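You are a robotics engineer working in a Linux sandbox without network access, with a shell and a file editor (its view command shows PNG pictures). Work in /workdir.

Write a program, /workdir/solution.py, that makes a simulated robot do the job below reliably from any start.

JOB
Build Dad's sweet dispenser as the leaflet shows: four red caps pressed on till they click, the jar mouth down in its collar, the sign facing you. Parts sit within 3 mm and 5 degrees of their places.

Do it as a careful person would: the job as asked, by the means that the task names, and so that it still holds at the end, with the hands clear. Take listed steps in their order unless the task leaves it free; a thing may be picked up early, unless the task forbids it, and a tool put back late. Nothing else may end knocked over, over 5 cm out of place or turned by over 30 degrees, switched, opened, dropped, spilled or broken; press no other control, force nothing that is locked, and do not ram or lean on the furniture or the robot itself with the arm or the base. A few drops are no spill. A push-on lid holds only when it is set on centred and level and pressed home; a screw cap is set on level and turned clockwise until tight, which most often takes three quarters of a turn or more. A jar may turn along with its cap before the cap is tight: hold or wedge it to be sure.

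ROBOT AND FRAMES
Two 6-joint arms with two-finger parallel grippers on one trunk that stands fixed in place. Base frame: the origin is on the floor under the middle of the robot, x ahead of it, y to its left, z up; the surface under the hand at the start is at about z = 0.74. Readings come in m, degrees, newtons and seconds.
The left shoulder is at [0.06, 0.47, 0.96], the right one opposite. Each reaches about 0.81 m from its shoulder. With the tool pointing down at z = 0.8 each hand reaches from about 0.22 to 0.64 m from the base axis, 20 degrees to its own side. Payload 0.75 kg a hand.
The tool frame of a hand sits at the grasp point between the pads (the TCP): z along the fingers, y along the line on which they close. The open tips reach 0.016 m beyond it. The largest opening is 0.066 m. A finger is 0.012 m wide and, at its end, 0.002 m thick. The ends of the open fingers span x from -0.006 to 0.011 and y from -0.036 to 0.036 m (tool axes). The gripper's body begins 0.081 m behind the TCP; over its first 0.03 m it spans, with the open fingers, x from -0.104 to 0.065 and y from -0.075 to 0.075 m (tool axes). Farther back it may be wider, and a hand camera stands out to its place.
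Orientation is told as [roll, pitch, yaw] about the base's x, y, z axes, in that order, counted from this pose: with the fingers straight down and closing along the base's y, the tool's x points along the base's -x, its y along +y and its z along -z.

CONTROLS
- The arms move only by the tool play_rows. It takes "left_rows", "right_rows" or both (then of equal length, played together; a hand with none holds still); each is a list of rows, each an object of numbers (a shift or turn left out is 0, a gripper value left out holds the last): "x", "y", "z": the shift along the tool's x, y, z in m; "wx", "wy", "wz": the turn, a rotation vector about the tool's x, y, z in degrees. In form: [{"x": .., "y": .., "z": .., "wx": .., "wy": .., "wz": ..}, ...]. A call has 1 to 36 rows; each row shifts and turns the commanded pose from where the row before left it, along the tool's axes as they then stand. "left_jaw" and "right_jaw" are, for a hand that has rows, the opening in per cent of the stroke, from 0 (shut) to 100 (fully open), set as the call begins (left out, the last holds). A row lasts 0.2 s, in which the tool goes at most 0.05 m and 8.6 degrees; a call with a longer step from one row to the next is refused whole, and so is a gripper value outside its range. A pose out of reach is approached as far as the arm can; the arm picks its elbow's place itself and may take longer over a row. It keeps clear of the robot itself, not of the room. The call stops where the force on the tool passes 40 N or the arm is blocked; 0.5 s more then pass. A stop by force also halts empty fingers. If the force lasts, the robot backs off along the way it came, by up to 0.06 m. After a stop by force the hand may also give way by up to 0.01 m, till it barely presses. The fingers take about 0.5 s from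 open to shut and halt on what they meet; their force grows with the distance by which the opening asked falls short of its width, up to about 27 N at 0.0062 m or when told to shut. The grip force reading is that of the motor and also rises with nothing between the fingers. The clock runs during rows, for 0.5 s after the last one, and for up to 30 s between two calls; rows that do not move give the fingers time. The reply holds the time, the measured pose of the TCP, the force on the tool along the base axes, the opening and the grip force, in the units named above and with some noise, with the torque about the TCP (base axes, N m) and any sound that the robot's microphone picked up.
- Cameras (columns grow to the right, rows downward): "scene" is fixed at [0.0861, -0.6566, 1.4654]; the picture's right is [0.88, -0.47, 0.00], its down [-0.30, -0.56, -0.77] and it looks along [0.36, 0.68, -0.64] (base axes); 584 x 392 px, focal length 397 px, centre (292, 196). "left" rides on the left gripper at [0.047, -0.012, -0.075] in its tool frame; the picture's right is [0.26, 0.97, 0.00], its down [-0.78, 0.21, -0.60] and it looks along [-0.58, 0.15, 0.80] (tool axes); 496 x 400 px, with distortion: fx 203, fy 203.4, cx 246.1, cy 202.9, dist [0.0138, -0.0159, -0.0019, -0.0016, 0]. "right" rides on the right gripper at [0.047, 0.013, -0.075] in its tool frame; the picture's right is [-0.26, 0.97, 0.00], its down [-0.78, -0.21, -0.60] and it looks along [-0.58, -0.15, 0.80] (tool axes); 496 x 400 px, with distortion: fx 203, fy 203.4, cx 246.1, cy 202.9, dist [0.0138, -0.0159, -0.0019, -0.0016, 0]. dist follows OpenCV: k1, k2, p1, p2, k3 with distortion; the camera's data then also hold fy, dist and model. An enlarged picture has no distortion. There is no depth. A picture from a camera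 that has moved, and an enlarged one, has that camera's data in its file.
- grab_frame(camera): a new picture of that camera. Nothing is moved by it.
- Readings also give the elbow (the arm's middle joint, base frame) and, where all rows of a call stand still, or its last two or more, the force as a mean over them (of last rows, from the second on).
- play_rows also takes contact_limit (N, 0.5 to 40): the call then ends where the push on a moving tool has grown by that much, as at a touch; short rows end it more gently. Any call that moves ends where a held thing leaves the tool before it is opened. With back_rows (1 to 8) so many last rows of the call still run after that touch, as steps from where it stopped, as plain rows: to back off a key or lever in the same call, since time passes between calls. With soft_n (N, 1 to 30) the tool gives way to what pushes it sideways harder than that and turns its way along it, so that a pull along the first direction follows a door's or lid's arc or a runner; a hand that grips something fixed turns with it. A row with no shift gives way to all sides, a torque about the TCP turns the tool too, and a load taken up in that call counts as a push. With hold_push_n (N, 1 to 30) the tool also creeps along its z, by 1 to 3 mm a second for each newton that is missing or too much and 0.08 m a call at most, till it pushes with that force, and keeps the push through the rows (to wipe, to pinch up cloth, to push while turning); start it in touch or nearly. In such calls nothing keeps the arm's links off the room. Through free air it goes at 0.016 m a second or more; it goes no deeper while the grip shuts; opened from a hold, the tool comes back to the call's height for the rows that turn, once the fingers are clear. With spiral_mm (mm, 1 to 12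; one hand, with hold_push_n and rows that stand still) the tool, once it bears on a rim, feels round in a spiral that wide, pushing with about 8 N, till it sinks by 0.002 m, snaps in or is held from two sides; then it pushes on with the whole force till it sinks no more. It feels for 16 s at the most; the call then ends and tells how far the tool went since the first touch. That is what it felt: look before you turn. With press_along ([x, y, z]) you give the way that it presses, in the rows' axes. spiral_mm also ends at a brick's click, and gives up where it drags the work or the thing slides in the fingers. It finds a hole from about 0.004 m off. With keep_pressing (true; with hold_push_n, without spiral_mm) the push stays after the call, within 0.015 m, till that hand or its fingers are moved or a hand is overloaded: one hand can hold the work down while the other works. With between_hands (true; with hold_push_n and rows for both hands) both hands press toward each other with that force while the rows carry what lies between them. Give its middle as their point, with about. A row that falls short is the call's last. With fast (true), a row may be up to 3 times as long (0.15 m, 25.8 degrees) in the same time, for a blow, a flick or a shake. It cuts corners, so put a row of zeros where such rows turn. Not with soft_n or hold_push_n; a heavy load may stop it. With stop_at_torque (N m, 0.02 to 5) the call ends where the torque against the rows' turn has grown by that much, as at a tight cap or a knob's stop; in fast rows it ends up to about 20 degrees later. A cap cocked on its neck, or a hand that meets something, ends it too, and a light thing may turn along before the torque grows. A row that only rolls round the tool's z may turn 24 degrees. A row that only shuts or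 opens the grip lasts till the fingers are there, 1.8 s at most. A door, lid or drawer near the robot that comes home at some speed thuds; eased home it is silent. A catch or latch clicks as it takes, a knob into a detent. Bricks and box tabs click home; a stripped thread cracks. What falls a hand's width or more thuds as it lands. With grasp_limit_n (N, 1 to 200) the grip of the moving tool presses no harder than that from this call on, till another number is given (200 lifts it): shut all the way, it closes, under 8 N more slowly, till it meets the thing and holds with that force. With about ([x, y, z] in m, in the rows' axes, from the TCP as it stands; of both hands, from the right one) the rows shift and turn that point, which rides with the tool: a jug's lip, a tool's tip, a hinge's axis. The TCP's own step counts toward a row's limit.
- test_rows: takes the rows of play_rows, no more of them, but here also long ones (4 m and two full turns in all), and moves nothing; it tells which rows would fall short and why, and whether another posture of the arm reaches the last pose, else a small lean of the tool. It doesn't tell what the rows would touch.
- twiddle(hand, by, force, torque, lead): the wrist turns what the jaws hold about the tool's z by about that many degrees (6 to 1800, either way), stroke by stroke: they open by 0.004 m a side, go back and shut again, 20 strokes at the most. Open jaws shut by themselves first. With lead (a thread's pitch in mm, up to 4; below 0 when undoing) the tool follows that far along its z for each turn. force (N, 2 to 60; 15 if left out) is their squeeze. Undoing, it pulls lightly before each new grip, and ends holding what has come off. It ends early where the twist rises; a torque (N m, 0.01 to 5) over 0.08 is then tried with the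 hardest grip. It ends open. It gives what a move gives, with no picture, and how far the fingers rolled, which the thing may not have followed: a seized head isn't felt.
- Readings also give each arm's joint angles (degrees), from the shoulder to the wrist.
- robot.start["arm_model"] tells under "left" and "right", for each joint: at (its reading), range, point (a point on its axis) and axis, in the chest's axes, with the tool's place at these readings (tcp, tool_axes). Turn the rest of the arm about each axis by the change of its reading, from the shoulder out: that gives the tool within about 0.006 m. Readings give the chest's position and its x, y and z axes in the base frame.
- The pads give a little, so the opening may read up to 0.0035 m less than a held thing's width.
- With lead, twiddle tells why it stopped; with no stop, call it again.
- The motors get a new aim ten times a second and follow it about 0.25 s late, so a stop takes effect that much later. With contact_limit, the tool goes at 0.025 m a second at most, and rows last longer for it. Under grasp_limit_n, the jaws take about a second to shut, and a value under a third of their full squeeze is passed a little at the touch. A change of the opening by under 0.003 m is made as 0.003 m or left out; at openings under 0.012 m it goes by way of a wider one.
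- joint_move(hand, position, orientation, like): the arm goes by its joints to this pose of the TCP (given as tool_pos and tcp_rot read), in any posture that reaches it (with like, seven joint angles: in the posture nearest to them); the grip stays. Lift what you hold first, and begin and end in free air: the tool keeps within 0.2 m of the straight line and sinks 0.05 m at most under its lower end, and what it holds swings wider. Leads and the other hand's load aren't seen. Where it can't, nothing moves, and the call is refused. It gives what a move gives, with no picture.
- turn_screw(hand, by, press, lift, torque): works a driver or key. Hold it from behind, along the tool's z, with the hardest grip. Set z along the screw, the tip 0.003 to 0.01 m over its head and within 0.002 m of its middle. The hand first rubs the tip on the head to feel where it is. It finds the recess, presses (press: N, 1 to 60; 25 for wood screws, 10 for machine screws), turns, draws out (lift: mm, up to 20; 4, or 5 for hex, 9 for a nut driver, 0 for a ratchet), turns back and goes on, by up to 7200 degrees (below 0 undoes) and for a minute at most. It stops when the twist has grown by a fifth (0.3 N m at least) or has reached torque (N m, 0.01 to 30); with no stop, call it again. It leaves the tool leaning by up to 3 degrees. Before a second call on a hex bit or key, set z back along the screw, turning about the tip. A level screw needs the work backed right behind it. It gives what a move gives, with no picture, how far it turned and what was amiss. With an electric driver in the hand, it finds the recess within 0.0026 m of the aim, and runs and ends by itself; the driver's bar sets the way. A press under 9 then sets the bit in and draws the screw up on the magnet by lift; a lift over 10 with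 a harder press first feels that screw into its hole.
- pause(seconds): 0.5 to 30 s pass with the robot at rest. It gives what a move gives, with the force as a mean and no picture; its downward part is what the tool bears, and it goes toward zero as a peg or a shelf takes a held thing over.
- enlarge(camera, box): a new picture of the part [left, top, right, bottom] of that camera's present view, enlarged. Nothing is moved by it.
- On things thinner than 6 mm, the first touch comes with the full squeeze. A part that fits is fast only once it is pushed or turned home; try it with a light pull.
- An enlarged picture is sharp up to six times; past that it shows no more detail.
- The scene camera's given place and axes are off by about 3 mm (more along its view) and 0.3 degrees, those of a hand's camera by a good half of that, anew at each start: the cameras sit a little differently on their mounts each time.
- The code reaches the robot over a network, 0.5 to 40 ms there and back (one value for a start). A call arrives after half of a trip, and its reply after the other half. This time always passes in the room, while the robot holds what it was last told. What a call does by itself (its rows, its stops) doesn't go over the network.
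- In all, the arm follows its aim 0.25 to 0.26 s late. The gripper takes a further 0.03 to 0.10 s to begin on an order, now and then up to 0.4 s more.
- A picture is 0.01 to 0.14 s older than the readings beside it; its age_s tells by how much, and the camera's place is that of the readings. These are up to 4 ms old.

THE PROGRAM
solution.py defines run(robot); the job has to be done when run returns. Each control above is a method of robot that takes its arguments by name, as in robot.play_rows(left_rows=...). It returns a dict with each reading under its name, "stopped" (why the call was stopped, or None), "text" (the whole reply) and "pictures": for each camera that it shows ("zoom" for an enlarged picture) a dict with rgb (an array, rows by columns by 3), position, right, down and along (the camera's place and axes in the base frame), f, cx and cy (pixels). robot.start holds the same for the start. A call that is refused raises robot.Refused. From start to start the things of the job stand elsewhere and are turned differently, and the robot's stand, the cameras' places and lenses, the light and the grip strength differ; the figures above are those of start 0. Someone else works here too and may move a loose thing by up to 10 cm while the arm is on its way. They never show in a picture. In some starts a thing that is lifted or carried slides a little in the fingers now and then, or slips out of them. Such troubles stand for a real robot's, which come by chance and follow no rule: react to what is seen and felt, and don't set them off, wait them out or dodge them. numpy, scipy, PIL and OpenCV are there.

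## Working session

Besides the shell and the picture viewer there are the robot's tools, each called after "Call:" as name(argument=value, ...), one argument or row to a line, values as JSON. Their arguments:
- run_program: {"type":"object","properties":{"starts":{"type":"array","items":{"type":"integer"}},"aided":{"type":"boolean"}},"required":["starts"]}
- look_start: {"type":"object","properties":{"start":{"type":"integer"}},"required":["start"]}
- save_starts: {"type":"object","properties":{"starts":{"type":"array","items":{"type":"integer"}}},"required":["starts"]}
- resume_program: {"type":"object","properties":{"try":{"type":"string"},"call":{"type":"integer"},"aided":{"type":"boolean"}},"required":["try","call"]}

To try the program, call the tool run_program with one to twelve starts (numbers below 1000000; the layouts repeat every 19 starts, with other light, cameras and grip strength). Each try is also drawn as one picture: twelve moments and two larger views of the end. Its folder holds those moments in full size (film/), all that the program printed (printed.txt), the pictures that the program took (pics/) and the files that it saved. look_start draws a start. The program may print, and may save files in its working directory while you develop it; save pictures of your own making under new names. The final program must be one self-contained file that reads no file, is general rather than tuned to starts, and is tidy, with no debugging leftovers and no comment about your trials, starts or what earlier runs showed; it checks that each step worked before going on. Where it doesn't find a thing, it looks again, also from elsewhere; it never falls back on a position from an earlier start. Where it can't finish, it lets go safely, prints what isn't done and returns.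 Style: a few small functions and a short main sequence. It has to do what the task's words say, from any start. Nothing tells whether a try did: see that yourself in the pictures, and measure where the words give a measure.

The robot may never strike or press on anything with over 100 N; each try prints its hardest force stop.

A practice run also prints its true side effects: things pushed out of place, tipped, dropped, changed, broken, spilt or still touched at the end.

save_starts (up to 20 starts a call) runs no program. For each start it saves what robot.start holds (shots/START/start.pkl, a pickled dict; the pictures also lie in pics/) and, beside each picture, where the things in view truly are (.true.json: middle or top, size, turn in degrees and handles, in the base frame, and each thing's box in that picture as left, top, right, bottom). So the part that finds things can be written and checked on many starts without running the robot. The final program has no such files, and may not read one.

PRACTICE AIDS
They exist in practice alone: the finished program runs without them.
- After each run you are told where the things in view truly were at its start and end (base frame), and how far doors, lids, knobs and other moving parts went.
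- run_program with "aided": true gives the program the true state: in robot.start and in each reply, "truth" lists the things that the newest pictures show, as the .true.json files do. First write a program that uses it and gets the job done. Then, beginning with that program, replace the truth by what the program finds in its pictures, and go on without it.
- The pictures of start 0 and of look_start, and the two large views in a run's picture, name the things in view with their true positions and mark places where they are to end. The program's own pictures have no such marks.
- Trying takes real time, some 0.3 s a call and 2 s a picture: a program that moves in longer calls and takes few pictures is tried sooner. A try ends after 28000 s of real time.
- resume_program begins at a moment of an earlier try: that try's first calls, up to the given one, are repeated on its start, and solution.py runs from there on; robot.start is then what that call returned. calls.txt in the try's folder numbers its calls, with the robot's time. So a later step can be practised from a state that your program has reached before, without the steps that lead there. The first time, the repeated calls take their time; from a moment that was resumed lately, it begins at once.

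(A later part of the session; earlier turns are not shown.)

```bash
cd /workdir; cat src/p4_see.py src/p8_main.py src/p2_kit.py
```

```text
# ------------------------------------------------------------------------------------ pictures

HEADINGS, TRUST = 12, 20


class View(Node):
    """A picture without distortion from a hand's camera; its pose is the camera's."""

    def __init__(self, data, arm):
        super().__init__(arm.pose @ arm.eye)
        self.rgb, self.f, self.centre = data["rgb"], data["f"], np.array([data["cx"], data["cy"]]) - 0.5
        self.size, self.told_joints = np.array(self.rgb.shape[1::-1]), arm.told_joints
        self.fingers = [(shape, inv(self.pose) @ T) for shape, T in fingers(arm.pose, arm.gap)]
        self.other_arm = [(shape, inv(self.pose) @ T) for shape, T in arm.other.body(arm.other.joints, arm.other.gap)]
        self.logs = np.log(cv2.GaussianBlur(self.rgb.astype(np.float32), (0, 0), 1.5) + 6)
        self.tone = cv2.GaussianBlur(np.sqrt(self.rgb.astype(np.float32)) * 16, (0, 0), 0.8)

    def project(self, points):
        """Pixels of points that are given in the camera's frame."""
        return self.f * points[..., :2] / np.maximum(points[..., 2:], 1.0) + self.centre

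    def inside(self, pixels, margin=3):
        return ((pixels > margin) & (pixels < self.size - 1 - margin)).all(-1)

    def normals(self, points, along):
        """Unit normals of edges in the picture, and their pixels for each mm of length."""
        tangent = self.project(points + 0.1 * along) - self.project(points - 0.1 * along)
        size = norm(tangent) + 1e-9
        return tangent[:, ::-1] * [1, -1] / size[:, None], size / 0.2

    def shows(self, points, blockers):
        """Which points of the camera's frame are hidden neither by a finger nor by one of these things."""
        seen = self.inside(self.project(points)) & (points[:, 2] > 10)
        covers = [(shape, T, 1.0) for shape, T in self.fingers] + [(shape, T, 2.5) for shape, T in self.other_arm]
        covers += [(t.shape, inv(self.pose) @ t.pose, -0.3 if t.seat is not None else -2.5) for t in blockers]
        for shape, T, grow in covers:
            middle = apply(T, shape.middle)
            near = seen & (norm(np.cross(points, middle)) < (shape.radius + 2) * norm(points))
            if near.any():
                seen[near] = ~shape.hides(inv(T)[:3, 3], apply(inv(T), points[near]), grow)
        return seen

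    def edges_near(self, pixels, normals, reach):
        """Offsets and strengths of the colour steps across each pixel."""
        s = np.arange(-reach - 2, reach + 2.1, 1.0)
        profile = 0
        for t in (-2, -1, 0, 1, 2):
            at = ((pixels + t * normals[:, ::-1] * [1, -1])[:, None] + s[:, None] * normals[:, None]).astype(np.float32)
            profile = profile + cv2.remap(self.tone, at[..., 0], at[..., 1], cv2.INTER_LINEAR, None, cv2.BORDER_REPLICATE)
        step = norm(profile[:, 2:] - profile[:, :-2]) / 10
        left, mid, right = step[:, :-2], step[:, 1:-1], step[:, 2:]
        offsets = s[2:-2] + np.clip(0.5 * (right - left) / np.maximum(2 * mid - left - right, 1e-6), -1, 1)
        return offsets, np.where((mid > left) & (mid >= right) & (mid > 1.5), mid, 0)

    def edge_maps(self, spread):
        """For each heading, how strong an edge of that heading lies within spread pixels."""
        gx, gy = cv2.Sobel(self.tone, -1, 1, 0) / 8, cv2.Sobel(self.tone, -1, 0, 1) / 8
        xx, yy, xy = [cv2.GaussianBlur(g.sum(2), (0, 0), 1.0) for g in (gx * gx, gy * gy, gx * gy)]
        power, heading = np.sqrt(np.hypot(xx - yy, 2 * xy)), np.arctan2(2 * xy, xx - yy) / 2
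        power = np.maximum(power - 1, 0)
        disc = cv2.getStructuringElement(cv2.MORPH_ELLIPSE, (2 * int(spread) + 1,) * 2)
        maps = [cv2.dilate(power / (power + 3) * np.cos(heading - k * np.pi / HEADINGS) ** 16, disc) for k in range(HEADINGS)]
        return np.array([cv2.GaussianBlur(m, (0, 0), 0.3 + spread / 2) for m in maps])

    def tinted(self, thing):
        """How well the picture has a thing's colour where it stands."""
        pixels = self.project(apply(inv(self.pose) @ thing.pose, thing.kind.patches))
        u, v = pixels[self.inside(pixels)].round().astype(int).T
        return thing.kind.colour(self.logs[v, u]).sum() / max(len(u), 1)

    def finger_mask(self):
        mask = np.zeros(self.rgb.shape[:2], np.uint8)
        for shape, T in self.fingers:
            points = apply(T, np.vstack([shape.points, shape.corners]))
            pixels = np.clip(self.project(points[points[:, 2] > 5]), -2e4, 2e4)
            cv2.fillConvexPoly(mask, cv2.convexHull(pixels.astype(np.int32)), 1)
        return mask > 0


class Edges:
    """The points on a thing's edges that a view shows."""

    def __init__(self, view, thing, others):
        self.view, self.thing = view, thing
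        C = inv(view.pose) @ thing.pose
        ids = thing.shape.outline(inv(C)[:3, 3])
        blockers = [t for t in others if t is not thing and t.local is not None and not t.kind.clear]
        self.ids = ids[view.shows(apply(C, thing.shape.points[ids]), blockers)]
        self.shown = len(self.ids) / max(len(ids), 1)

    def measure(self, blur):
        """Offsets to the nearest edges of the picture, their weights, and their gradients in the room."""
        view, shape = self.view, self.thing.shape
        C = inv(view.pose) @ self.thing.pose
        P = apply(C, shape.points[self.ids])
        normals, scale = view.normals(P, shape.along[self.ids] @ C[:3, :3].T)
        self.pixels = view.project(P)
        offsets, strength = view.edges_near(self.pixels, normals, int(2.2 * blur + 2))
        merit = strength / (strength + 4) * np.exp(-offsets**2 / (2 * blur**2))
        best = (np.arange(len(P)), merit.argmax(1))
        self.share = np.minimum(shape.length[self.ids] * scale, 8) / 8
        self.support = np.clip(((strength * np.exp(-offsets**2 / 2.5)).max(1) - 1.3) / 2.2, 0, 1)
        gradient = np.c_[normals, -(normals * P[:, :2]).sum(1) / P[:, 2]] * view.f / P[:, 2:]
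        return offsets[best], merit[best] * self.share, gradient @ view.pose[:3, :3].T


def agreement(edges):
    """The part of these model edges that the pictures bear out."""
    edges = [e for e in edges if len(e.ids) >= 5]
    for e in edges:
        e.measure(1.2)
    return float(sum((e.support * e.share).sum() for e in edges) / (sum(e.share.sum() for e in edges) + 1))


def fit(views, things, loose, others=(), blurs=(5, 4, 3, 2, 1.5, 1.2, 1.2)):
    """Move the loose nodes (node: six spreads) until the things' edges lie on those of the views.

    One thing in one view counts as TRUST measurements at most, as its errors go together. Gives the agreement.
    """
    nodes, moved = list(loose), np.zeros(6 * len(loose))
    stiffness = np.concatenate([1 / np.square(loose[n]) for n in nodes])
    for stage, blur in enumerate(blurs):
        if stage % 3 == 0:
            edges = [Edges(v, t, list(others) or things) for v in views for t in things]
        H, g = np.diag(stiffness), -stiffness * moved
        for e in (e for e in edges if len(e.ids) >= 5):
            offsets, weights, gradient = e.measure(blur)
            points, J = apply(e.thing.pose, e.thing.shape.points[e.ids]), np.zeros((len(offsets), len(g)))
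            for k, node in enumerate(nodes):
                sign, T = (node in e.thing.chain()) - (node is e.view), node.pose
                if sign:
                    lever = np.radians(np.cross(points - T[:3, 3], gradient))
                    J[:, 6 * k:6 * k + 6] = sign * np.c_[gradient @ T[:3, :3], lever @ T[:3, :3]]
            weights = weights / max(1.0, weights.sum() / TRUST) / max(1.0, blur / 1.5) ** 2
            H, g = H + J.T @ (J * weights[:, None]), g + J.T @ (weights * offsets)
        step = np.linalg.solve(H, g)
        moved += step
        for k, node in enumerate(nodes):
            node.local = node.local @ from_six(step[6 * k:6 * k + 6])
    return agreement(edges)


def rank_poses(view, thing, turns, shifts, spread, count):
    """The poses, each one of the turns moved by one of the shifts, that suit the picture best."""
    maps, hidden, colour = view.edge_maps(spread), view.finger_mask(), thing.kind.colour(view.logs)
    shape, moves, found = thing.shape, (shifts @ view.pose[:3, :3]).astype(np.float32), []

    def mean_at(values, points, weights, moves):
        pixels = view.project(points.astype(np.float32)[None] + moves[:, None]) + 0.5
        u, v = [np.clip(pixels[..., k], 0, view.size[k] - 1).astype(int) for k in (0, 1)]
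        seen = (view.inside(pixels) & ~hidden[v, u]) * weights
        return (values(v, u) * seen).sum(1) / np.maximum(seen.sum(1), 0.6 * weights.sum())

    for T in turns:
        C = inv(view.pose) @ T
        tinted = mean_at(lambda v, u: colour[v, u], apply(C, thing.kind.patches), np.ones(len(thing.kind.patches)), moves)
        kept = np.flatnonzero(tinted > 0.25)
        if len(kept):
            ids = shape.outline(inv(C)[:3, 3] - shifts[kept].mean(0) @ T[:3, :3], 160)
            P = apply(C, shape.points[ids])
            normals, scale = view.normals(P + moves[kept].mean(0), shape.along[ids] @ C[:3, :3].T)
            heading = np.round(np.arctan2(normals[:, 1], normals[:, 0]) * HEADINGS / np.pi).astype(int) % HEADINGS
            score = mean_at(lambda v, u: maps[heading, v, u], P, shape.length[ids] * scale, moves[kept]) * (0.4 + 0.6 * tinted[kept])
            found += [(score[k], pose(shifts[kept[k]]) @ T) for k in np.argsort(-score)[:2]]
    return [T for _, T in sorted(found, key=lambda f: -f[0])[:count]]


def best_fit(view, thing, poses, spreads, others=()):
    """Fit a thing from each of these poses and leave it at the best; gives its agreement."""
    results = [(0.0, thing.local)]
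    for T in poses:
        thing.put(T, thing.parent)
        results.append((fit([view], [thing], {thing: spreads}, others), thing.local))
    best, thing.local = max(results, key=lambda r: r[0])
    return best


def grid(reach, step):
    return np.array([(x, y, 0) for x in span(reach, step) for y in span(reach, step)], float)


# ------------------------------------------------------------------------------------ the job


def free_hands(bench):
    """Take both hands up and away; gives the parts that have fallen from them."""
    fallen = []
    for arm in sorted(bench.arms, key=lambda a: a.pose[2, 3]):
        part = arm.load
        if part and arm.clicked:
            release(bench, arm, bench.seats(part)[0].pose, bench.base)
        elif part and not arm.holds:
            part.put(bench.upright(part))
            arm.load = None
            fallen.append(part)
        arm.relax()
        if arm.load is None and arm.gap < FULL_GAP - 3:
            arm.jaw(arm.gap + 10)
        arm.slide(way_out(bench, arm, arm.pose), 8)
        park(bench, arm)
        if arm.load is None:
            arm.jaw(FULL_GAP)
    return fallen


def persist(bench, step, *parts):
    """Do a step; after a mishap, look where things are now and try again."""
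    trouble = None
    for attempt in range(7):
        try:
            if trouble:
                lost = free_hands(bench) + [thing for thing in [trouble.thing] if thing]
                if attempt == 3 and step is not calibrate:
                    survey(bench)
                for thing in lost:
                    search(bench, thing)
            return step(bench, *parts)
        except Stuck as stuck:
            note("STUCK", stuck)
            print("Mishap:", stuck)
            trouble = stuck
    raise trouble


def let_go(bench):
    """Put back whatever a hand still holds, and clear both hands away."""
    for _ in range(4):
        try:
            free_hands(bench)
            for part in [arm.load for arm in bench.arms if arm.load]:
                move_part(bench, part, True)
            free_hands(bench)
            return
        except Stuck as stuck:
            print("Mishap:", stuck)


def run(robot):
    bench = Bench(robot)
    try:
        for step in (calibrate, survey, bring_base):
            persist(bench, step)
        for _ in range(3):
            for part in bench.parts:
                persist(bench, install, part)
            persist(bench, review)
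            if not bench.loose():
                break
    except Stuck as trouble:
        print("Stopped:", trouble)
    let_go(bench)
    print("Not in place: " + ", ".join(part.name for part in bench.loose()) if bench.loose() else "The dispenser is built.")

# ------------------------------------------------------------------------------------ the kit
# Each part's frame is that of the finished dispenser: x to the right, y to the back, z up.

TABLE, TRAY_FLOOR, BASE_THICK, RACK_DEPTH, WEDGED = 740.0, 6.0, 30.0, 12.0, 2.8
BOTH = (-1, 1)
OAK, PINE, BIRCH, GLASS = (0.33, -0.3, 0.28), (0.22, -0.31, 0.26), (0.1, -0.17, 0.2), (-0.2, 0.03, 0.2)
TEAL, RED, GREY = (-0.65, 0.08, 0.4), (0.95, -0.06, 0.45), (0.03, 0.03, 0.19)


class Kind:
    """What is known of one sort of part.

    tint, patches: its colour, and points of its body that show it.
    grips: (point, closing axis, width) for the pads.
    twins: turns about z that leave it the same.
    depth: how far it goes into its seat.
    """

    def __init__(self, shape, tint, patches, grips=(), twins=(0,), depth=0.0, clear=False):
        self.shape, self.tint, self.patches = shape, tint, np.array(patches, float)
        self.grips, self.twins, self.depth, self.clear = grips, twins, depth, clear

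    def colour(self, logs):
        """How well pixels, given as logarithms, have this kind's tint: (red - green, blue - green, tolerance)."""
        if self.tint is None:
            return np.ones(logs.shape[:-1], np.float32)
        off = np.hypot(logs[..., 0] - logs[..., 1] - self.tint[0], logs[..., 2] - logs[..., 1] - self.tint[1])
        return np.exp(-(off / self.tint[2]) ** 4)


class Thing(Node):
    """A part, the base or a tray. A part has a seat, given from the base."""

    def __init__(self, name, kind, seat=None):
        super().__init__()
        self.name, self.kind, self.shape, self.seat = name, kind, kind.shape, seat
        self.grips_tried = []

    @property
    def corners(self):
        return apply(self.pose, self.shape.corners)

    @property
    def middle(self):
        return apply(self.pose, self.shape.middle)


class Seat(Node):
    """Where a part goes, on the base or a tray: how deep it goes in there, and the kind of thing that takes it.

    A sheet that is well into deep grooves is left to glide down the rest of them, unless it splays the boards.
    """

    def __init__(self, local, parent, depth, host):
        super().__init__(local, parent)
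        self.depth, self.host, self.glide, self.most_splay = depth, host, 28.0 if depth > 50 else 0.0, WEDGED

    @property
    def handover(self):
        """The pose at which the hand lets go."""
        return raised(self.pose, self.glide)


def peg(radius, tip, low, high, x, y):
    return lathe([(radius, low), (radius, high - 2.3), (tip, high)], (x, y, 0), sides=16)


def grips_round(height, width):
    return [((0, 0, height), pose(turn=Z * yaw)[:3, 0], width) for yaw in range(0, 180, 15)]


def sheet(half_width, height, tint, twins, depth, clear=False):
    return Kind(Shape([box(half_width, 2, (0, height))]), tint, box(half_width - 8, 0.1, (22, height - 8)),
                [((x, 0, height - 13), Y, 4) for x in (0, -11, 11)], twins, depth, clear)


def tray(fittings, slots):
    rim = [box(150, (s * 141, s * 145), (0, 14)) for s in BOTH] + [box((s * 146, s * 150), 145, (0, 14)) for s in BOTH]
    patches = [(x, y, TRAY_FLOOR) for x in span(130, 65) for y in span(125, 62)]
    return Kind(Shape([box(150, 145, (0, TRAY_FLOOR))] + rim + fittings, slots, step=4.1), BIRCH, patches)


ANY_TURN = tuple(range(0, 360, 15))
BASE = Kind(Shape([box(100, 85, (-28, 0))] + [peg(3.7, 2.9, 0, 9.5, 0, y) for y in (5, 45)],
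                  [box((s * 34 - 9.5, s * 34 + 9.5), (-17.5, 67.5), (-12, 0)) for s in BOTH]
                  + [rod(23.8, -5, 0, (0, -51, 0)), box((40.5, 91.5), (-64.5, -59.5), (-10, 0))]),
            OAK, box(75, 65, (0, 0)), [((0, y, -4), X, 49) for y in (15, 0, 30)] + [((0, 5, 9.5), a, 7.4) for _, a, _ in grips_round(0, 0)])
CHUTE = Kind(Shape([np.array([(x, y, z) for x in (-24, 24) for y, z in ((-42, 0), (42, 0), (42, 37.8), (-42, 12))])]),
             TEAL, box(15, 32, (8, 10)), [((0, y, z), X, 48) for y, z in ((8, 12), (24, 23), (-25, 11))], depth=9.5)
BOARD = Kind(Shape([box(8.9, 41.9, (0, 112))] + [peg(3, 1.9, 112, 132.5, 0, 20 * s) for s in BOTH],
                   [box((3.7, 8.9), (s * 31.65, s * 36.75), (52, 112)) for s in BOTH] + [box(8.9, 5.7, (81, 112))]),
             PINE, box(3, 25, (30, 95)), [((0, 0, 72), X, 17.8)], depth=12)
DRUM = Kind(Shape([rod(23, -23.8, 23.8, axis=0), rod(4.9, -46, 48, axis=0, sides=16),
                   lathe([(14, 48), (16, 50), (16, 59), (14, 61)], axis=0)]),
            RED, box((52, 57), 5, 5), [((x, 0, 0), Y, 46) for x in (4, -4, 12)], depth=49)
PANE = sheet(29.5, 59.5, None, (0, 180), 60, clear=True)
PANEL = sheet(29.5, 59.5, TEAL, (0, 180), 60)
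SIGN = sheet(25, 46, GREY, (0,), 10)
PLATE = Kind(Shape([box(46, 42, (0, 11.9)), rod(28.5, 11.9, 26)],
                   [rod(24.4, 11.9, 26), rod(18, 0, 11.9)] + [rod(3.85, 0, 11.9, (34 * a, 20 * b, 0), sides=16) for a in BOTH for b in BOTH]),
             PINE, box(38, 34, (11, 11)), grips_round(20, 57), (0, 180), 20.5)
CAP = Kind(Shape([lathe([(8, 0), (8, 12), (7.8, 12.9), (7.2, 13.7), (5.7, 14.8), (2.7, 15.8), (0, 16)], sides=24)]),
           RED, box(3, 3, (5, 11)), grips_round(10.5, 16), ANY_TURN, 8.6)
JAR = Kind(Shape([np.vstack([rounded(24.6, 11.3, 94.8), rounded(26.8, 13.5, 92.2), rounded(26.8, 13.5, 28.7), rod(22.6, 17, 17)]),
                  rod(22.6, 0, 17)]),
           GLASS, box(14, 14, (40, 80)), [((0, 0, 74), a, 54) for a in (X, Y)], (0, 90, 180, 270), 14, clear=True)
DISH = Kind(Shape([lathe([(20.8, 0), (27, 17)])], [lathe([(20, 1.4), (26.6, 17)])]),
            GREY, box(12, 12, (5, 12)), grips_round(16.5, 53), ANY_TURN, 5)
WOODWORK_TRAY = tray([box((-121, -10), (16.5, 123.5), (6, 17.5))] + [box((x - 4.8, x + 4.8), (-89, -63), (6, 38)) for x in (11, 80)],
                     [box((x - 9.5, x + 9.5), (27.5, 112.5), (10, 17.5)) for x in (-100, -30)]
                     + [box((x - 4.8, x + 4.8), (-81.7, -70.3), (28, 38)) for x in (11, 80)])
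FITTINGS_TRAY = tray([box(135, (93, 117), (6, 22))],
                     [box((x - half, x + half), (102.4, 107.6), (10, 22)) for x, half in ((-92, 26), (0, 30.5), (92, 30.5))])
SHEETS = (PANEL, SIGN, PANE)
WOODWORK, FITTINGS = (BOARD, DRUM, CHUTE, DISH), SHEETS + (PLATE, CAP, JAR)
HOSTS = {DRUM: BOARD, PANE: BOARD, PANEL: BOARD, PLATE: BOARD, CAP: BOARD, JAR: PLATE}
RACK_SLOTS = {BOARD: [(-100, 70, 10), (-30, 70, 10)], DRUM: [(45.5, -76, 33)],
              PANE: [(92, 105, 10), (0, 105, 10)], PANEL: [(0, 105, 10), (92, 105, 10)], SIGN: [(-92, 105, 10)]}


def leaflet_parts():
    """The parts in the order of the leaflet's steps."""
    caps = [Thing("cap %d" % (k + 1), CAP, flat(x, y, 111.9)) for k, (x, y) in enumerate(((-34, 45), (-34, 5), (34, 45), (34, 5)))]
    return [Thing("chute", CHUTE, flat(0, 25, 0)), Thing("right side board", BOARD, flat(34, 25, -12, 180)),
            Thing("left side board", BOARD, flat(-34, 25, -12)), Thing("drum", DRUM, flat(0, 25, 73.9)),
            Thing("acrylic pane", PANE, flat(0, -9.2, 40)), Thing("back panel", PANEL, flat(0, 59.2, 40)),
            Thing("top plate", PLATE, flat(0, 25, 100)), *caps, Thing("jar", JAR, flat(0, 25, 111.9)),
            Thing("dish", DISH, flat(0, -51, -5)), Thing("sign", SIGN, flat(66, -62, -10))]
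```

```bash
cd /workdir; cat src/p6_grip.py src/p3_arm.py
```

```text
# ------------------------------------------------------------------------------------ planning grips

HOVER = 20.0


class Grip:
    """A way to hold a part: the tool's pose in the part's frame, and the part's width between the pads."""

    def __init__(self, tool, width, rank):
        self.tool, self.width, self.rank = tool, width, rank


def all_grips(thing):
    """The grips on a thing that leave room for the hand; those that were tried before rank lower."""
    grips = []
    for rank, (point, axis, width) in enumerate(thing.kind.grips):
        for closing, lean in itertools.product((np.array(axis), -np.array(axis)), range(-50, 51, 10)):
            T = pose(point)
            T[:3, :3] = np.c_[np.cross(closing, -Z), closing, -Z]
            tool = T @ pose(turn=Y * lean) @ pose(-PAD)
            aloft, body = raised(tool, 1000), [(thing.shape, pose(Z * 1000))]
            room = min(clearance([(PALM, aloft)], body, 15) / 15, clearance(fingers(aloft, width + 9), body, 4) / 4)
            tried = sum(norm(six(inv(tool) @ other)) < 16 for other in thing.grips_tried)
            if room > 0.3:
                grips.append(Grip(tool, width, (len(thing.kind.grips) < 9) * 0.2 * rank + 4 * (1 - room) ** 2 + 2 * tried))
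    return grips


def stand_off(thing, T, tool):
    """How far to draw back along the tool until the tips are well above a thing that stands at T."""
    return (apply(T, thing.shape.corners)[:, 2].max() + 22 - apply(tool, TIP)[2]) / max(-tool[2, 2], 0.6)


def strain(arm, tools, easy=62):
    """What these tool poses cost in lean and in stretch of the arm; infinite out of reach."""
    joints = [arm.solve(T) - arm.errors[:6] for T in tools]
    room, elbow = min(arm.room(T) for T in tools), min(q[2] for q in joints)
    if room < 3 or max(np.abs(q - joints[0]).max() for q in joints) > 60:
        return np.inf
    return (angle(tools[0][:3, 2], -Z) / 30) ** 2 + (max(0, easy - elbow) / 14) ** 2 + (max(0, 12 - room) / 8) ** 2


class Station:
    """Equally good poses at which a part is taken or left, and what that costs an arm with some grip."""

    def __init__(self, bench, thing, poses, lift, slack, easy=62):
        self.thing, self.poses, self.lift, self.slack, self.easy = thing, poses, lift, slack, easy
        self.standing, self.strains, self.crowdings = bench.standing([thing]), {}, {}

    def gap(self, grip):
        return min(FULL_GAP, grip.width + self.slack)

    def tools(self, grip, T):
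        tool = T @ grip.tool
        return [tool, raised(tool, self.lift), backed(tool, stand_off(self.thing, T, tool))]

    def options(self, arm, grip):
        """(strain, key, pose) for each pose, the easiest first."""
        options = []
        for T in self.poses:
            tool = T @ grip.tool
            key = (arm, (tool.round(2) + 0.0).tobytes())
            if key not in self.strains:
                self.strains[key] = strain(arm, self.tools(grip, T), self.easy) if tool[2, 2] < -0.55 else np.inf
            options.append((self.strains[key], key, T))
        return sorted(options, key=lambda option: option[0])

    def crowding(self, arm, grip, T):
        tool, lifted, away = self.tools(grip, T)
        cost = 0.0
        for at in (tool, between(tool, away, 0.4), away, lifted):
            body = arm.body(arm.solve(at), FULL_GAP if at is away else self.gap(grip))
            for shapes, wanted in ((body[:2], min(5, self.slack / 2 - 0.5)), (body[2:], 15)):
                share = clearance(shapes, self.standing, wanted) / wanted
                if share < 0.3:
                    return np.inf
                cost = max(cost, 4 * (1 - share) ** 2)
        return cost

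    def cost(self, arm, grip, limit):
        """The least cost under the limit, and the pose that has it."""
        best = (limit, None)
        for cost, key, T in self.options(arm, grip):
            if cost < best[0]:
                if key not in self.crowdings:
                    self.crowdings[key] = self.crowding(arm, grip, T)
                if cost + self.crowdings[key] < best[0]:
                    best = (cost + self.crowdings[key], T)
        return best


class Move:
    """One pick and put: which arm, which grip, and the part's pose at the end, which may be that of a seat."""

    def __init__(self, cost, arm=None, grip=None, target=None):
        self.cost, self.arm, self.grip, self.target = cost, arm, grip, target
        self.part, self.seat = None, None


def best_move(arms, source, station, grips, limit=np.inf):
    """The cheapest move from one station (none for a part in hand) to another that costs less than the limit."""
    options, best = [], Move(limit)
    for arm, grip in itertools.product(arms, grips):
        least = grip.rank + (source.options(arm, grip)[0][0] if source else 0)
        if least < limit:
            options.append((least + station.options(arm, grip)[0][0], arm, grip))
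    for least, arm, grip in sorted(options, key=lambda option: option[0]):
        if least >= best.cost:
            break
        put, target = station.cost(arm, grip, best.cost - grip.rank)
        if target is not None:
            take, start = source.cost(arm, grip, best.cost - grip.rank - put) if source else (0, target)
            if start is not None:
                best = Move(take + put + grip.rank, arm, grip, target)
    return best


def free_spots(bench, part, shunned):
    """Poses at which a part can be put down with room round it, and well away from the shunned things.

    They are well spread, and those between the arms come first.
    """
    shape, standing, places, spots = part.shape, bench.standing([part]), [], []
    foot = shape.corners[shape.corners[:, 2] < shape.corners[:, 2].min() + 12] * [1, 1, 0]
    wide, front = np.vstack([foot + 5 * np.sign(foot), foot / 2]), max(t.corners[:, 0].min() for t in bench.trays)
    for offset, yaw in itertools.product(grid(378, 18), (0, 90, 180, 270)[:4 // len(part.kind.twins) or 1]):
        if -90 < offset[1] < 180:
            T = flat(*apply(bench.base.pose, offset)[:2], 0, yaw_of(bench.base.pose) + yaw)
            floors, under = bench.floor(apply(T, wide)), apply(flat(*offset, yaw), wide) - Z
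            firm = BASE.shape.holds(under).all() if floors[0] == TABLE + BASE_THICK else apply(T, wide)[:, 0].min() > front
            if firm and np.ptp(floors) == 0 and all(norm(T[:2, 3] - t.middle[:2]) > t.shape.radius + 85 for t in shunned):
                places.append(raised(T, floors[0] - shape.corners[:, 2].min()))
    for T in sorted(places, key=lambda T: max(norm(T[:2, 3] - arm.shoulder[:2, 3]) for arm in bench.arms)):
        apart = all(norm(six(inv(spot) @ T)) > 17 + len(spots) for spot in spots)
        if apart and len(spots) < 48 and clearance([(shape, raised(T, 7))], standing, 6.5) > 6:
            spots.append(T)
    return spots


def headroom(arm, turn):
    """How much higher than upright the held part has to stay, turned like this, for it and the fingers to clear the floor."""
    corners = arm.load.shape.corners
    tips = [apply(T, shape.corners)[:, 2].min() - 3.5 for shape, T in fingers(turn @ inv(arm.carried), arm.gap)]
    return corners[:, 2].min() - min(apply(turn, corners)[:, 2].min(), *tips)


def plan_move(bench, part, regrip=False, shunned=()):
    """The next move of a part: to its seat, or else to a spot or a slot from which another grip takes it there.

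    With things to shun it only goes to a spot away from them. None if there is no such move.
    """
    holders, grips, seats = [arm for arm in bench.arms if arm.load is part], all_grips(part), bench.seats(part)
    arms, firsts = holders or bench.arms, [Grip(inv(arm.carried), arm.grip.width, 0) for arm in holders] or grips
    source = None if holders else Station(bench, part, [part.pose], 35, 16)
    places = Station(bench, part, [seat.handover for seat in seats], seats[0].depth - seats[0].glide + HOVER, 8, 85)
    best = Move(np.inf) if shunned else best_move(arms, source, places, firsts)
    best.cost += 100 * (regrip and bool(holders))
    if best.cost > 9:
        drop = max([0] + [headroom(arm, np.eye(4)) for arm in holders])
        seats += bench.slots(part)
        slots = [slot.pose for slot in bench.slots(part) if all(norm(t.pose[:3, 3] - slot.pose[:3, 3]) > 9 for t in bench.riding(slot.parent))]
        for spot in slots + ([] if part.kind in SHEETS else free_spots(bench, part, shunned)):
            station = Station(bench, part, [spot], HOVER + RACK_DEPTH, 16)
            above = Station(bench, part, [raised(spot, drop)], HOVER, 16) if drop else station
            first = best_move(arms, source, above, firsts, best.cost - 4)
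            second = best_move(bench.arms, station, places, grips, best.cost - 4 - first.cost) if first.arm else first
            if second.arm:
                best, best.cost = first, first.cost + second.cost + 4
    if best.arm:
        best.part, best.seat = part, next((seat for seat in seats if np.allclose(seat.handover, best.target)), None)
        return best


def plan_aslant(bench, part):
    """The move that puts a held part down anywhere, as nearly upright as the way it lies in the fingers allows."""
    for arm in (arm for arm in bench.arms if arm.load is part):
        grip, spots = Grip(inv(arm.carried), arm.grip.width, 0), free_spots(bench, part, [bench.base])
        for tilt in sorted(span(90, 7.5), key=abs):
            turn = pose(turn=tilt * grip.tool[:3, 1])
            poses = [spot @ raised(turn, headroom(arm, turn)) for spot in spots]
            poses = [T for T in poses if clearance([(part.shape, raised(T, 7))], bench.standing(), 6.5) > 6]
            move = best_move([arm], None, Station(bench, part, poses, HOVER, 16), [grip]) if poses else Move(np.inf)
            if move.arm:
                move.part = part
                return move


def plan_room(bench, part):
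    """The move that takes away a loose neighbour which keeps the hands from a part."""
    others = [t for t in bench.loose() if t.local is not None and t.kind not in SHEETS + (DRUM,) and t is not part]
    near = [t for t in others if norm(t.middle - part.middle) < 140 and not any(arm.load for arm in bench.arms)]
    for other in sorted(near, key=lambda t: norm(t.middle[:2] - part.middle[:2])):
        place, other.local = other.local, None
        helps = plan_move(bench, part)
        other.local = place
        move = helps and plan_move(bench, other, shunned=(part, bench.base))
        if move:
            return move
    raise Stuck("no grip takes the %s to its place" % part.name)


def base_goal(bench):
    """The base's pose at the front of the mat, square to the trays, and the middle of the gap between them."""
    left, right = [apply(tray.pose, (150 * side, -145, 0)) for tray, side in zip(bench.trays, (1, -1))]
    middle, play = (left + right) / 2, max(0, (left[1] - right[1]) / 2 - 113)
    yaw = np.mean([yaw_of(tray.pose) for tray in bench.trays])
    y = np.clip(15, middle[1] - play, middle[1] + play)
    return flat(max(365, middle[0] + 30), y, TABLE + BASE_THICK, yaw), middle[1]

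# ------------------------------------------------------------------------------------ arms

LINKS = [((0, 0, 0), Z), ((0, 0, 0), Y), ((60, 0, 300), Y), ((0, 0, 0), Z), ((0, 0, 300), Y), ((0, 0, 0), Z)]
UPPER_ARM, FOREARM, HAND = np.hypot(60, 300), 300.0, 199.7
JOINT_LOW, JOINT_HIGH = np.array([-150, -60, 33, -150, 15, -170]), np.array([150, 80, 160, 150, 121, 170])
SLACK = np.array([0.28, 0.7, 0.4, 0, 0, 0.2])
STIFFNESS = np.array([43, 265, 227, 28, 40, 20]) * 1000 * np.pi / 180
DOWN = pose(turn=(0, 180, 0))
FULL_GAP, PAD_GIVE, FINEST = 66.0, 3.7, 5.0
PAD, TIP = np.array([3.0, 0, 11]), np.array([3.0, 0, 16])


class Stuck(Exception):
    """A step that cannot be done as planned; it may name a thing that has to be looked for."""

    def __init__(self, why, thing=None):
        super().__init__(why)
        self.thing = thing


def frames(joints):
    """Poses of the six joints and of the tool, from the shoulder."""
    T, out = np.eye(4), []
    for (shift, axis), turn in zip(LINKS, joints):
        T = T @ pose(shift, axis * turn)
        out.append(T)
    return out + [T @ pose((0, 0, HAND))]


def joints_for(T):
    """Joint angles for a tool pose given from the shoulder; out of reach the arm comes out straight."""
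    wrist = T[:3, 3] - HAND * T[:3, 2]
    d = np.clip(norm(wrist), 50, UPPER_ARM + FOREARM - 1e-6)
    waist, crook = np.degrees(np.arctan2(wrist[1], wrist[0])), np.degrees(np.arctan2(60, 300))
    upper = angle(wrist, Z) - np.degrees(np.arccos((UPPER_ARM**2 + d**2 - FOREARM**2) / (2 * UPPER_ARM * d)))
    bend = np.degrees(np.arccos((d**2 - UPPER_ARM**2 - FOREARM**2) / (2 * UPPER_ARM * FOREARM)))
    R = (pose(turn=Z * waist) @ pose(turn=Y * (upper + bend)))[:3, :3].T @ T[:3, :3]
    hand = np.degrees([np.arctan2(R[1, 2], R[0, 2]), np.arccos(np.clip(R[2, 2], -1, 1)), np.arctan2(R[2, 1], -R[2, 0])])
    return np.r_[waist, upper - crook, bend + crook, hand]


def finger_corners(side):
    """One finger with its pad at y = 0."""
    rings = [box((-1.5, 8.4), (0, 1.5), (16, 16)), box((-22, 21), (5.5, 22.5), (-40, -40)),
             box(27, (6, 27), (-57, -50)), box(18, (6, 27), (-75, -75))]
    return np.vstack(rings) * [1, side, 1]


FINGERS = {side: Shape([finger_corners(side)], step=6) for side in (-1, 1)}
PALM = Shape([box(28, 75, (-102, -76)), box((28, 66), 30, (-102, -70)), box((-125, -28), 24, (-142, -95)),
              box(36, 45, (-215, -102))], step=14)
LOWER_ARM = Shape([box(36, 40, (0, 325))], step=25)
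TRUNK = Solid(box((0, 175), 600, (0, 836)))


def fingers(T, gap):
    """Shapes and poses of the fingers of a tool at T."""
    return [(FINGERS[side], T @ pose((0, side * gap / 2, 0))) for side in BOTH]


def camera_pose(picture):
    T = np.eye(4)
    T[:3, :3] = Rotation.from_matrix(np.c_[picture["right"], picture["down"], picture["along"]]).as_matrix()
    T[:3, 3] = 1000 * np.asarray(picture["position"])
    return T


def rows_through(T, poses):
    """Rows from a pose through further ones, as finely as the robot takes them, and the pose at which they end."""
    rows = []
    for end in poses:
        step = six(inv(T) @ end)
        step = np.r_[step[:3].round(1), step[3:].round(2)]
        rows.append(dict(zip(("x", "y", "z", "wx", "wy", "wz"), (step / np.repeat([1000, 1], 3)).round(4).tolist())))
        T = T @ from_six(step)
    return rows, T


def in_steps(start, end, pace):
    """Joint vectors from after start to end, with the tool going at most pace mm from one to the next."""
    count, excess = 0, 2
    while excess > 1:
        count = int(count * excess) + 1
        path = [start + (end - start) * k / count for k in range(count + 1)]
        poses = [frames(q)[-1] for q in path]
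        steps = np.array([six(inv(A) @ B) for A, B in zip(poses, poses[1:])])
        excess = max(norm(steps[:, :3]).max() / pace, norm(steps[:, 3:]).max() / min(8.2, pace / 2.5))
    return path[1:]


class Arm(Node):
    """One arm. Its pose is where the tool truly is: the readings, put right by the errors found so far.

    The errors are offsets of the joints, of the camera's mount and of the shoulder, six values each.
    A joint trails its command by its droop, and by its slack to the side from which it came.
    """

    ERROR_SPREAD = np.array([1.5, 1.5, 1.5, 5, 5, 5, 2, 2, 2, 0.2, 0.2, 0.2, 6, 6, 6, 0.3, 0.3, 0.3])

    def __init__(self, robot, name):
        super().__init__()
        self.robot, self.name, self.side = robot, name, 1 if name == "left" else -1
        self.shoulder = pose((60, 470 * self.side, 960))
        self.errors, self.other, self.spare = np.zeros(18), None, np.eye(4)
        self.watching, self.creeping, self.sounds = False, False, []
        self.load, self.grip, self.hold = None, None, Node(pose(PAD), self)
        self.read(robot.start)
        self.command, self.goal = self.told_joints, self.told_joints
        self.droop, self.slack, self.heading = np.zeros(6), SLACK, np.zeros(6)
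        self.lens = robot.start["pictures"][name]
        self.mount = inv(self.told) @ camera_pose(self.lens)

    def read(self, reply):
        T = pose(1000 * np.array(reply[self.name + "_tool_pos"]))
        T[:3, :3] = Rotation.from_euler("xyz", reply[self.name + "_tcp_rot"], degrees=True).as_matrix()
        self.reply, self.gap = reply, 1000 * reply[self.name + "_finger_gap"]
        self.set_told(T @ DOWN)

    def set_errors(self, errors):
        self.errors = errors
        self.set_told(self.told)

    def set_told(self, told):
        self.told, self.told_joints = told, joints_for(inv(self.shoulder) @ told)
        self.joints = self.told_joints + self.errors[:6]
        self.root = self.shoulder @ from_six(self.errors[12:])
        self.local = self.tool_at(self.joints)

    @property
    def eye(self):
        """The camera's pose in the tool's frame."""
        return from_six(self.errors[6:12]) @ self.mount

    def camera_for(self, told_joints, errors):
        tool = self.shoulder @ from_six(errors[12:]) @ frames(told_joints + errors[:6])[-1]
        return tool @ from_six(errors[6:12]) @ self.mount

    def tool_at(self, joints):
        return self.root @ frames(joints)[-1]

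    def solve(self, T):
        return joints_for(inv(self.root) @ T)

    def room(self, T):
        """How far the joints are from their limits, the elbow's being the stretched arm, and the palm from the trunk."""
        joints = self.solve(T) - self.errors[:6]
        palm = apply(self.shoulder @ frames(joints)[-1], PALM.points)
        return min((joints - JOINT_LOW).min(), (JOINT_HIGH - joints).min(), TRUNK.distance(palm).min())

    def body(self, joints, gap):
        """Shapes and poses of the fingers, the palm and the forearm."""
        links = frames(joints)
        T = self.root @ links[-1]
        return fingers(T, gap) + [(PALM, T), (LOWER_ARM, self.root @ links[3])]

    @property
    def clicked(self):
        """Whether the part last picked has clicked home, and has not popped off again."""
        return bool(self.sounds) and self.sounds[-1] != "pop"

    @property
    def holds(self):
        """Whether the load is still between the pads."""
        return self.load is not None and self.gap > min(self.grip.width - PAD_GIVE, 0.7 * self.grip.width)

    @property
    def carried(self):
        """The load's pose in the tool's frame."""
        return self.hold.local @ self.load.local

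    @property
    def bound_for(self):
        """The pose at which the last command would leave the tool if nothing held it back."""
        return self.tool_at(self.goal + self.errors[:6])

    def jacobian(self, point):
        """How a point on the tool shifts, and the tool turns, for each degree of each joint."""
        links = [self.root @ T for T in frames(self.joints)]
        axes = [(T[:3, :3] @ axis, T[:3, 3]) for T, (_, axis) in zip(links, LINKS)]
        return np.array([np.r_[np.radians(np.cross(axis, point - at)), axis] for axis, at in axes]).T

    def call(self, control, **arguments):
        try:
            return control(**arguments)
        except self.robot.Refused as refusal:
            self.goal = self.told_joints
            raise Stuck("a call for the %s arm was refused: %s" % (self.name, refusal))

    def play(self, commands, **options):
        """Send the arm through these commanded joint angles, one set a row."""
        self.watching, self.creeping, held = False, False, self.holds
        for some in (commands[first:first + 36] for first in range(0, len(commands), 36)):
            rows, end = rows_through(frames(self.command)[-1] @ self.spare, [frames(q)[-1] for q in some])
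            self.read(self.call(self.robot.play_rows, **{self.name + "_rows": rows}, **options))
            self.command, self.spare = some[-1], inv(frames(some[-1])[-1]) @ end
            self.sounds += re.findall(r"\b(snap|click|pop)\b", self.reply["text"])
            if self.reply["stopped"]:
                self.command, self.goal, self.heading = self.told_joints, self.told_joints, np.zeros(6)
                raise Stuck("the %s arm was stopped: %s" % (self.name, self.reply["stopped"]))
            if held and not self.holds:
                self.goal = self.told_joints
                raise Stuck("the %s has slipped out of the fingers" % self.load.name)

    def commands_for(self, path, pace):
        """Commands that take the arm through a list of joint vectors, at most pace mm a row."""
        commands, self.heading = [self.command], np.zeros(6)
        for end in (q - self.errors[:6] for q in path):
            moves = np.abs(end - self.goal) > 0.03
            self.heading = np.where(moves, np.sign(end - self.goal), self.heading)
            lead = np.where(moves, self.droop + self.slack * self.heading, commands[-1] - self.goal)
            commands += in_steps(self.command, self.goal + lead, 40) if len(commands) == 1 else []
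            commands += in_steps(commands[-1], end + lead, pace)
            self.goal = end
        return commands[1:]

    def follow(self, path, pace, free=True):
        """Go through a list of joint vectors and come to rest. In free air, learn from where the arm ends."""
        far, commands = np.abs(path[-1] - self.joints).max() > 4, self.commands_for(path, pace)
        self.play(commands + commands[-1:] * (4 if pace > 20 else 2))
        if free:
            self.learn(far)

    def learn(self, far=False):
        """Learn how the joints trail, and count further moves from where the arm has got to. For free air only."""
        lag = self.command - self.told_joints - self.droop
        surprise = lag - np.where(self.heading != 0, self.slack * self.heading, np.clip(lag, -self.slack, self.slack))
        slack = np.clip(self.slack + (not far) * 0.3 * surprise * self.heading, 0.6 * SLACK, 1.8 * SLACK)
        droop = self.droop + surprise * (1 if far else np.where(SLACK > 0, 0.3, 0.5))
        self.slack, self.droop = slack, np.clip(droop, -3, 3)
        self.command = self.command - (droop - self.droop)
        self.goal = np.where(SLACK > 0, self.told_joints, self.command - self.droop)

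    def slide(self, T, pace=15.0, free=True):
        """Go straight to a tool pose."""
        start = self.bound_for
        step = six(inv(start) @ T)
        count = int(max(norm(step[:3]) / 15, norm(step[3:]) / 6)) + 1
        self.follow([self.solve(between(start, T, (k + 1) / count)) for k in range(count)], pace, free)

    def creep(self, point, step, sweeps, level):
        """Shift a point on the tool a little and turn the tool (six values), sweeping it about by one (x, y) a row.

        The wrist and the sinking shoulder do this, as the other joints stick when they turn back; those join in
        only to keep the tool level.
        """
        J, start, move = self.jacobian(point), self.command.copy(), np.zeros(6)
        if not self.creeping:
            start[:3] -= (0.6 * self.slack * np.where(np.arange(6) == 1, 2 * np.minimum(self.heading, 0), self.heading))[:3]
        ways, joints = (range(6), range(6)) if level else ([0, 1, 2, 5], [1, 3, 4, 5])
        move[joints] = np.linalg.solve(J[np.ix_(ways, joints)], step[ways])
        path = np.linspace(start, start + move, len(sweeps))
        path[:, 3:] += sweeps @ np.linalg.inv(J[[0, 1, 5], 3:])[:, :2].T
        self.play(list(path) + [start + move] * 2)
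        self.goal, self.creeping = np.where(SLACK > 0, self.told_joints, self.command - self.droop), True

    def press(self, T, point, force):
        """Aim at a tool pose, and so far beyond it that a point which is held back pushes with this force."""
        self.follow([self.solve(T) + force @ np.degrees(self.jacobian(point)[:3]) / STIFFNESS], 4, False)

    def relax(self):
        """Stop pressing on whatever holds the arm back."""
        self.play(in_steps(self.command, self.told_joints + self.droop, 15) + [self.told_joints + self.droop] * 2)
        self.goal, self.heading = self.told_joints, np.zeros(6)

    def jaw(self, gap):
        self.play([self.command] * 3, **{self.name + "_jaw": float(np.clip(100 * gap / FULL_GAP, 0, 100))})

    def picture(self, points=None, margin=1.15):
        """An enlarged picture of the hand's camera that holds these points, with at most FINEST pixels a mm."""
        size, centre = np.array(self.lens["rgb"].shape[1::-1], float), np.array([self.lens["cx"], self.lens["cy"]])
        low, high = np.zeros(2), size
        if points is not None:
            P = apply(inv(self.pose @ self.eye), points)
            pixels = np.clip(self.lens["f"] * P[:, :2] / np.maximum(P[:, 2:], 10) + centre, 0, size)
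            least = max(1 / 6, self.lens["f"] / (FINEST * max(P[:, 2].min(), 10)))
            half = size / 2 * min(max((margin * np.ptp(pixels, axis=0) / size).max(), least), 1)
            middle = np.clip((pixels.min(0) + pixels.max(0)) / 2, half, size - half)
            low, high = middle - half, middle + half
        data = self.call(self.robot.enlarge, camera=self.name, box=np.r_[low, high].round(1).tolist())["pictures"]["zoom"]
        self.set_told(camera_pose(data) @ inv(self.mount))
        return View(data, self)
```

```bash
cd /workdir; ls -ld --time-style=full-iso runs/06* runs/058* | awk '{print $6,$7,$9}'; ls -l --time-style=full-iso solution_062.py solution_057.py; nproc; cat dev/lv.py; cat dev/revviews.py | head -50; cat dev/rewatch.py | head -60
```

```text
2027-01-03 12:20:15.189999811 runs/058_start150
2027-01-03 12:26:56.726016748 runs/058_start151
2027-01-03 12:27:30.374018167 runs/058_start152
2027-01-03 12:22:26.654005356 runs/058_start153
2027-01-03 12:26:53.162016597 runs/058_start154
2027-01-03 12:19:41.929998409 runs/058_start155
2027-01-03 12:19:54.425998936 runs/058_start156
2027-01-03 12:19:59.409999146 runs/058_start157
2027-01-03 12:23:36.686008310 runs/058_start158
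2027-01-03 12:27:09.638017292 runs/058_start159
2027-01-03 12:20:51.750001353 runs/058_start160
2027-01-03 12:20:56.018001533 runs/058_start161
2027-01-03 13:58:44.018249036 runs/060_start169
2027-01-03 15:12:33.982435884 runs/061_start166
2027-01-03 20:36:32.395255764 runs/062_start170
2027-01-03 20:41:02.299267148 runs/062_start171
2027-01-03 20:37:04.187257105 runs/062_start172
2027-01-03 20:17:46.827208290 runs/062_start173
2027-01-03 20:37:28.999258152 runs/062_start174
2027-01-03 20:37:36.659258475 runs/062_start175
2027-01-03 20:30:05.527239447 runs/062_start176
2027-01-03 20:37:46.799258902 runs/062_start177
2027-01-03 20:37:08.503257287 runs/062_start178
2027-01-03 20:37:41.667258686 runs/062_start179
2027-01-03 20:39:25.787263078 runs/062_start180
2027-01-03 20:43:00.703272142 runs/062_start181
-rw-r--r-- 1 agent agent 94258 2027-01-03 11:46:12.970068772 +0000 solution_057.py
-rw-r--r-- 1 agent agent 94982 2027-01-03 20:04:30.633917162 +0000 solution_062.py
2
import pickle,sys,glob; sys.path.insert(0,'/workdir/dev')
from harness import *
from truthy import true_things
from rect2 import rectify
from rect import paste
def lv(fn):
    o=pickle.load(open(fn,'rb')); v=View.__new__(View); Node.__init__(v,o['pose']); v.rgb,v.f,v.centre=o['rgb'],o['f'],o['centre']; v.size=np.array(v.rgb.shape[1::-1])
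    v.fingers=[(FINGERS[s],T) for s,T in zip((-1,1),o['fingers'])]; v.tone=cv2.GaussianBlur(np.sqrt(v.rgb.astype('f4'))*16,(0,0),.8)
    v.other_arm=list(zip([FINGERS[-1],FINGERS[1],PALM,LOWER_ARM],o.get('other',[])))
    v.logs=np.log(cv2.GaussianBlur(v.rgb.astype(np.float32),(0,0),1.5)+6)
    v.tag,v.hand,v.truth,v.tool,v.gap,v.prior,v.post,v.load=[o[k] for k in('tag','arm','truth','tool','gap','prior','post','load')]; return v
from rewatch import *
import json,sys
from PIL import Image
src=open('/tmp/m47.py').read(); exec(src[:src.index('S=dict')])
F={}
for f in sorted(glob.glob('/workdir/runs/044_start104/v/*.pkl'))[-4:]:
    o=pickle.load(open(f,'rb')); F[o['arm']]=o['fingers']
def built(s):
    b=Bench(Fake(1)); x,y,_,a=D[s]['base']; b.base.put(flat(x,y,770,a))
    for p in b.parts: p.put(b.base.pose@p.seat,b.base)
    return b
def mk(f,hand):
    d=json.load(open(f[:-3]+'json')); v=View.__new__(View); Node.__init__(v,camera_pose(d)); v.rgb=np.array(Image.open(f).convert('RGB')); v.f=d['f']; v.centre=np.array([d['cx'],d['cy']])-.5; v.size=np.array(v.rgb.shape[1::-1])
    v.fingers=[(FINGERS[s],T) for s,T in zip((-1,1),F[hand])]; v.other_arm=[]; v.tone=cv2.GaussianBlur(np.sqrt(v.rgb.astype('f4'))*16,(0,0),.8); v.logs=np.log(cv2.GaussianBlur(v.rgb.astype(np.float32),(0,0),1.5)+6); return v
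def files(s): return sorted(glob.glob('/workdir/runs/047_start%d/pics/*zoom.png'%s),key=lambda f:int(f.split('/')[-1].split('_')[0]))[-4:]
if __name__=='__main__':
  for s in map(int,sys.argv[1:]):
    b=built(s); things=[t for t in b.known() if not t.kind.clear]; out=[]
    for f,hand in zip(files(s),('left','left','right','right')):
        v=mk(f,hand); T0=v.pose; maps=v.edge_maps(3); E=[Edges(v,t,b.known()) for t in things]
        P=np.vstack([apply(e.thing.pose,e.thing.shape.points[e.ids]) for e in E]); A=np.vstack([e.thing.shape.along[e.ids]@e.thing.pose[:3,:3].T for e in E]); W=np.concatenate([e.thing.shape.length[e.ids] for e in E])
        Pc=apply(inv(T0),P); nrm,sc=v.normals(Pc,A@T0[:3,:3]); h=np.round(np.arctan2(nrm[:,1],nrm[:,0])*HEADINGS/np.pi).astype(int)%HEADINGS; c=[]
        for r in itertools.product(span(9,.75),span(9,.75),span(7.5,2.5)):
            px=v.project(Pc@pose(turn=r)[:3,:3]); ok=v.inside(px); u,w=px[ok].round().astype(int).T
            c.append(((maps[h[ok],w,u]*(W*sc)[ok]).sum(),r))
        res=[]
        for _,r in sorted(c,reverse=True)[:3]:
            v.local=T0@pose(turn=r); fit([v],things,{v:(15,15,15,4,4,4)},b.known(),WIDE[2:]); res.append((fit([v],things,{v:(8,8,8,2,2,2)},b.known()),v.local))
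        sc,T=max(res,key=lambda r:r[0]); out.append(T); print(s,hand,'%.2f'%sc,end=' | ',flush=True)
    print(); pickle.dump(out,open('/tmp/rev%d.pkl'%s,'wb'))
from lv import *
from dry import Fake
def scene(v,which='prior'):
    b=Bench(Fake(1)); P=getattr(v,which)
    b.base.put(P['base'])
    for t in b.trays: t.put(P[t.name])
    for p in b.parts:
        if p.name in P:
            T=P[p.name]; p.put(T)
            if any(norm(six(inv(s.pose)@T))<2 for s in b.seats(p)) and p.name!=v.load: p.put(T,b.base)
    return b
def replay(run,pairs,hold0=None):
    C=None
    for n in pairs:
        V=[lv(glob.glob('/workdir/runs/%s*/v/%03d.pkl'%(run,k))[0]) for k in (n,n+1)]
        b=scene(V[0]); a=[x for x in b.arms if x.name==V[0].hand][0]; part=[p for p in b.parts if p.name==V[0].load][0]
        a.local=V[0].tool; a.load=part; a.hold.local=pose(PAD)
        if C is None: C=inv(a.pose)@part.pose; C=hold0(C) if hold0 else C
        part.put(a.pose@C,a.hold)
        if n!=pairs[0] and carry: a.hold.local=H
        it=iter(V); a.picture=a.other.picture=lambda *x,**k:next(it); a.other.watching=True
        seat=min(b.seats(part),key=lambda s:norm(six(inv(s.pose)@part.pose)[3:])); out=[]
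        core.note=lambda *x:out.append(x)
        watch(b,a,seat); H=a.hold.local
        print(n,[x[1] for x in out if 'in hand' in x[0]][0],six(inv(pose(PAD))@H),'at',six(inv(seat.pose)@part.pose))
def planar(C):
    y=C[1,:3]; k=np.argmax(abs(y)); want=np.sign(y[k])*Y; have=C[:3,k]; ax=np.degrees(np.cross(have,want)); return pose(PAD,ax)@pose(-PAD)@C
if __name__=='__main__':
  for carry,sp in ((0,(3,1,3,1,3,1)),(0,(3,.5,3,.12,3,.12)),(1,(3,.5,3,.12,3,.12)),(1,(1.5,.3,1.5,.08,1.5,.08))):
    core.IN_HAND=sp; print(carry,sp); replay('034',[249,252,263,268,284,299,308],planar)
```

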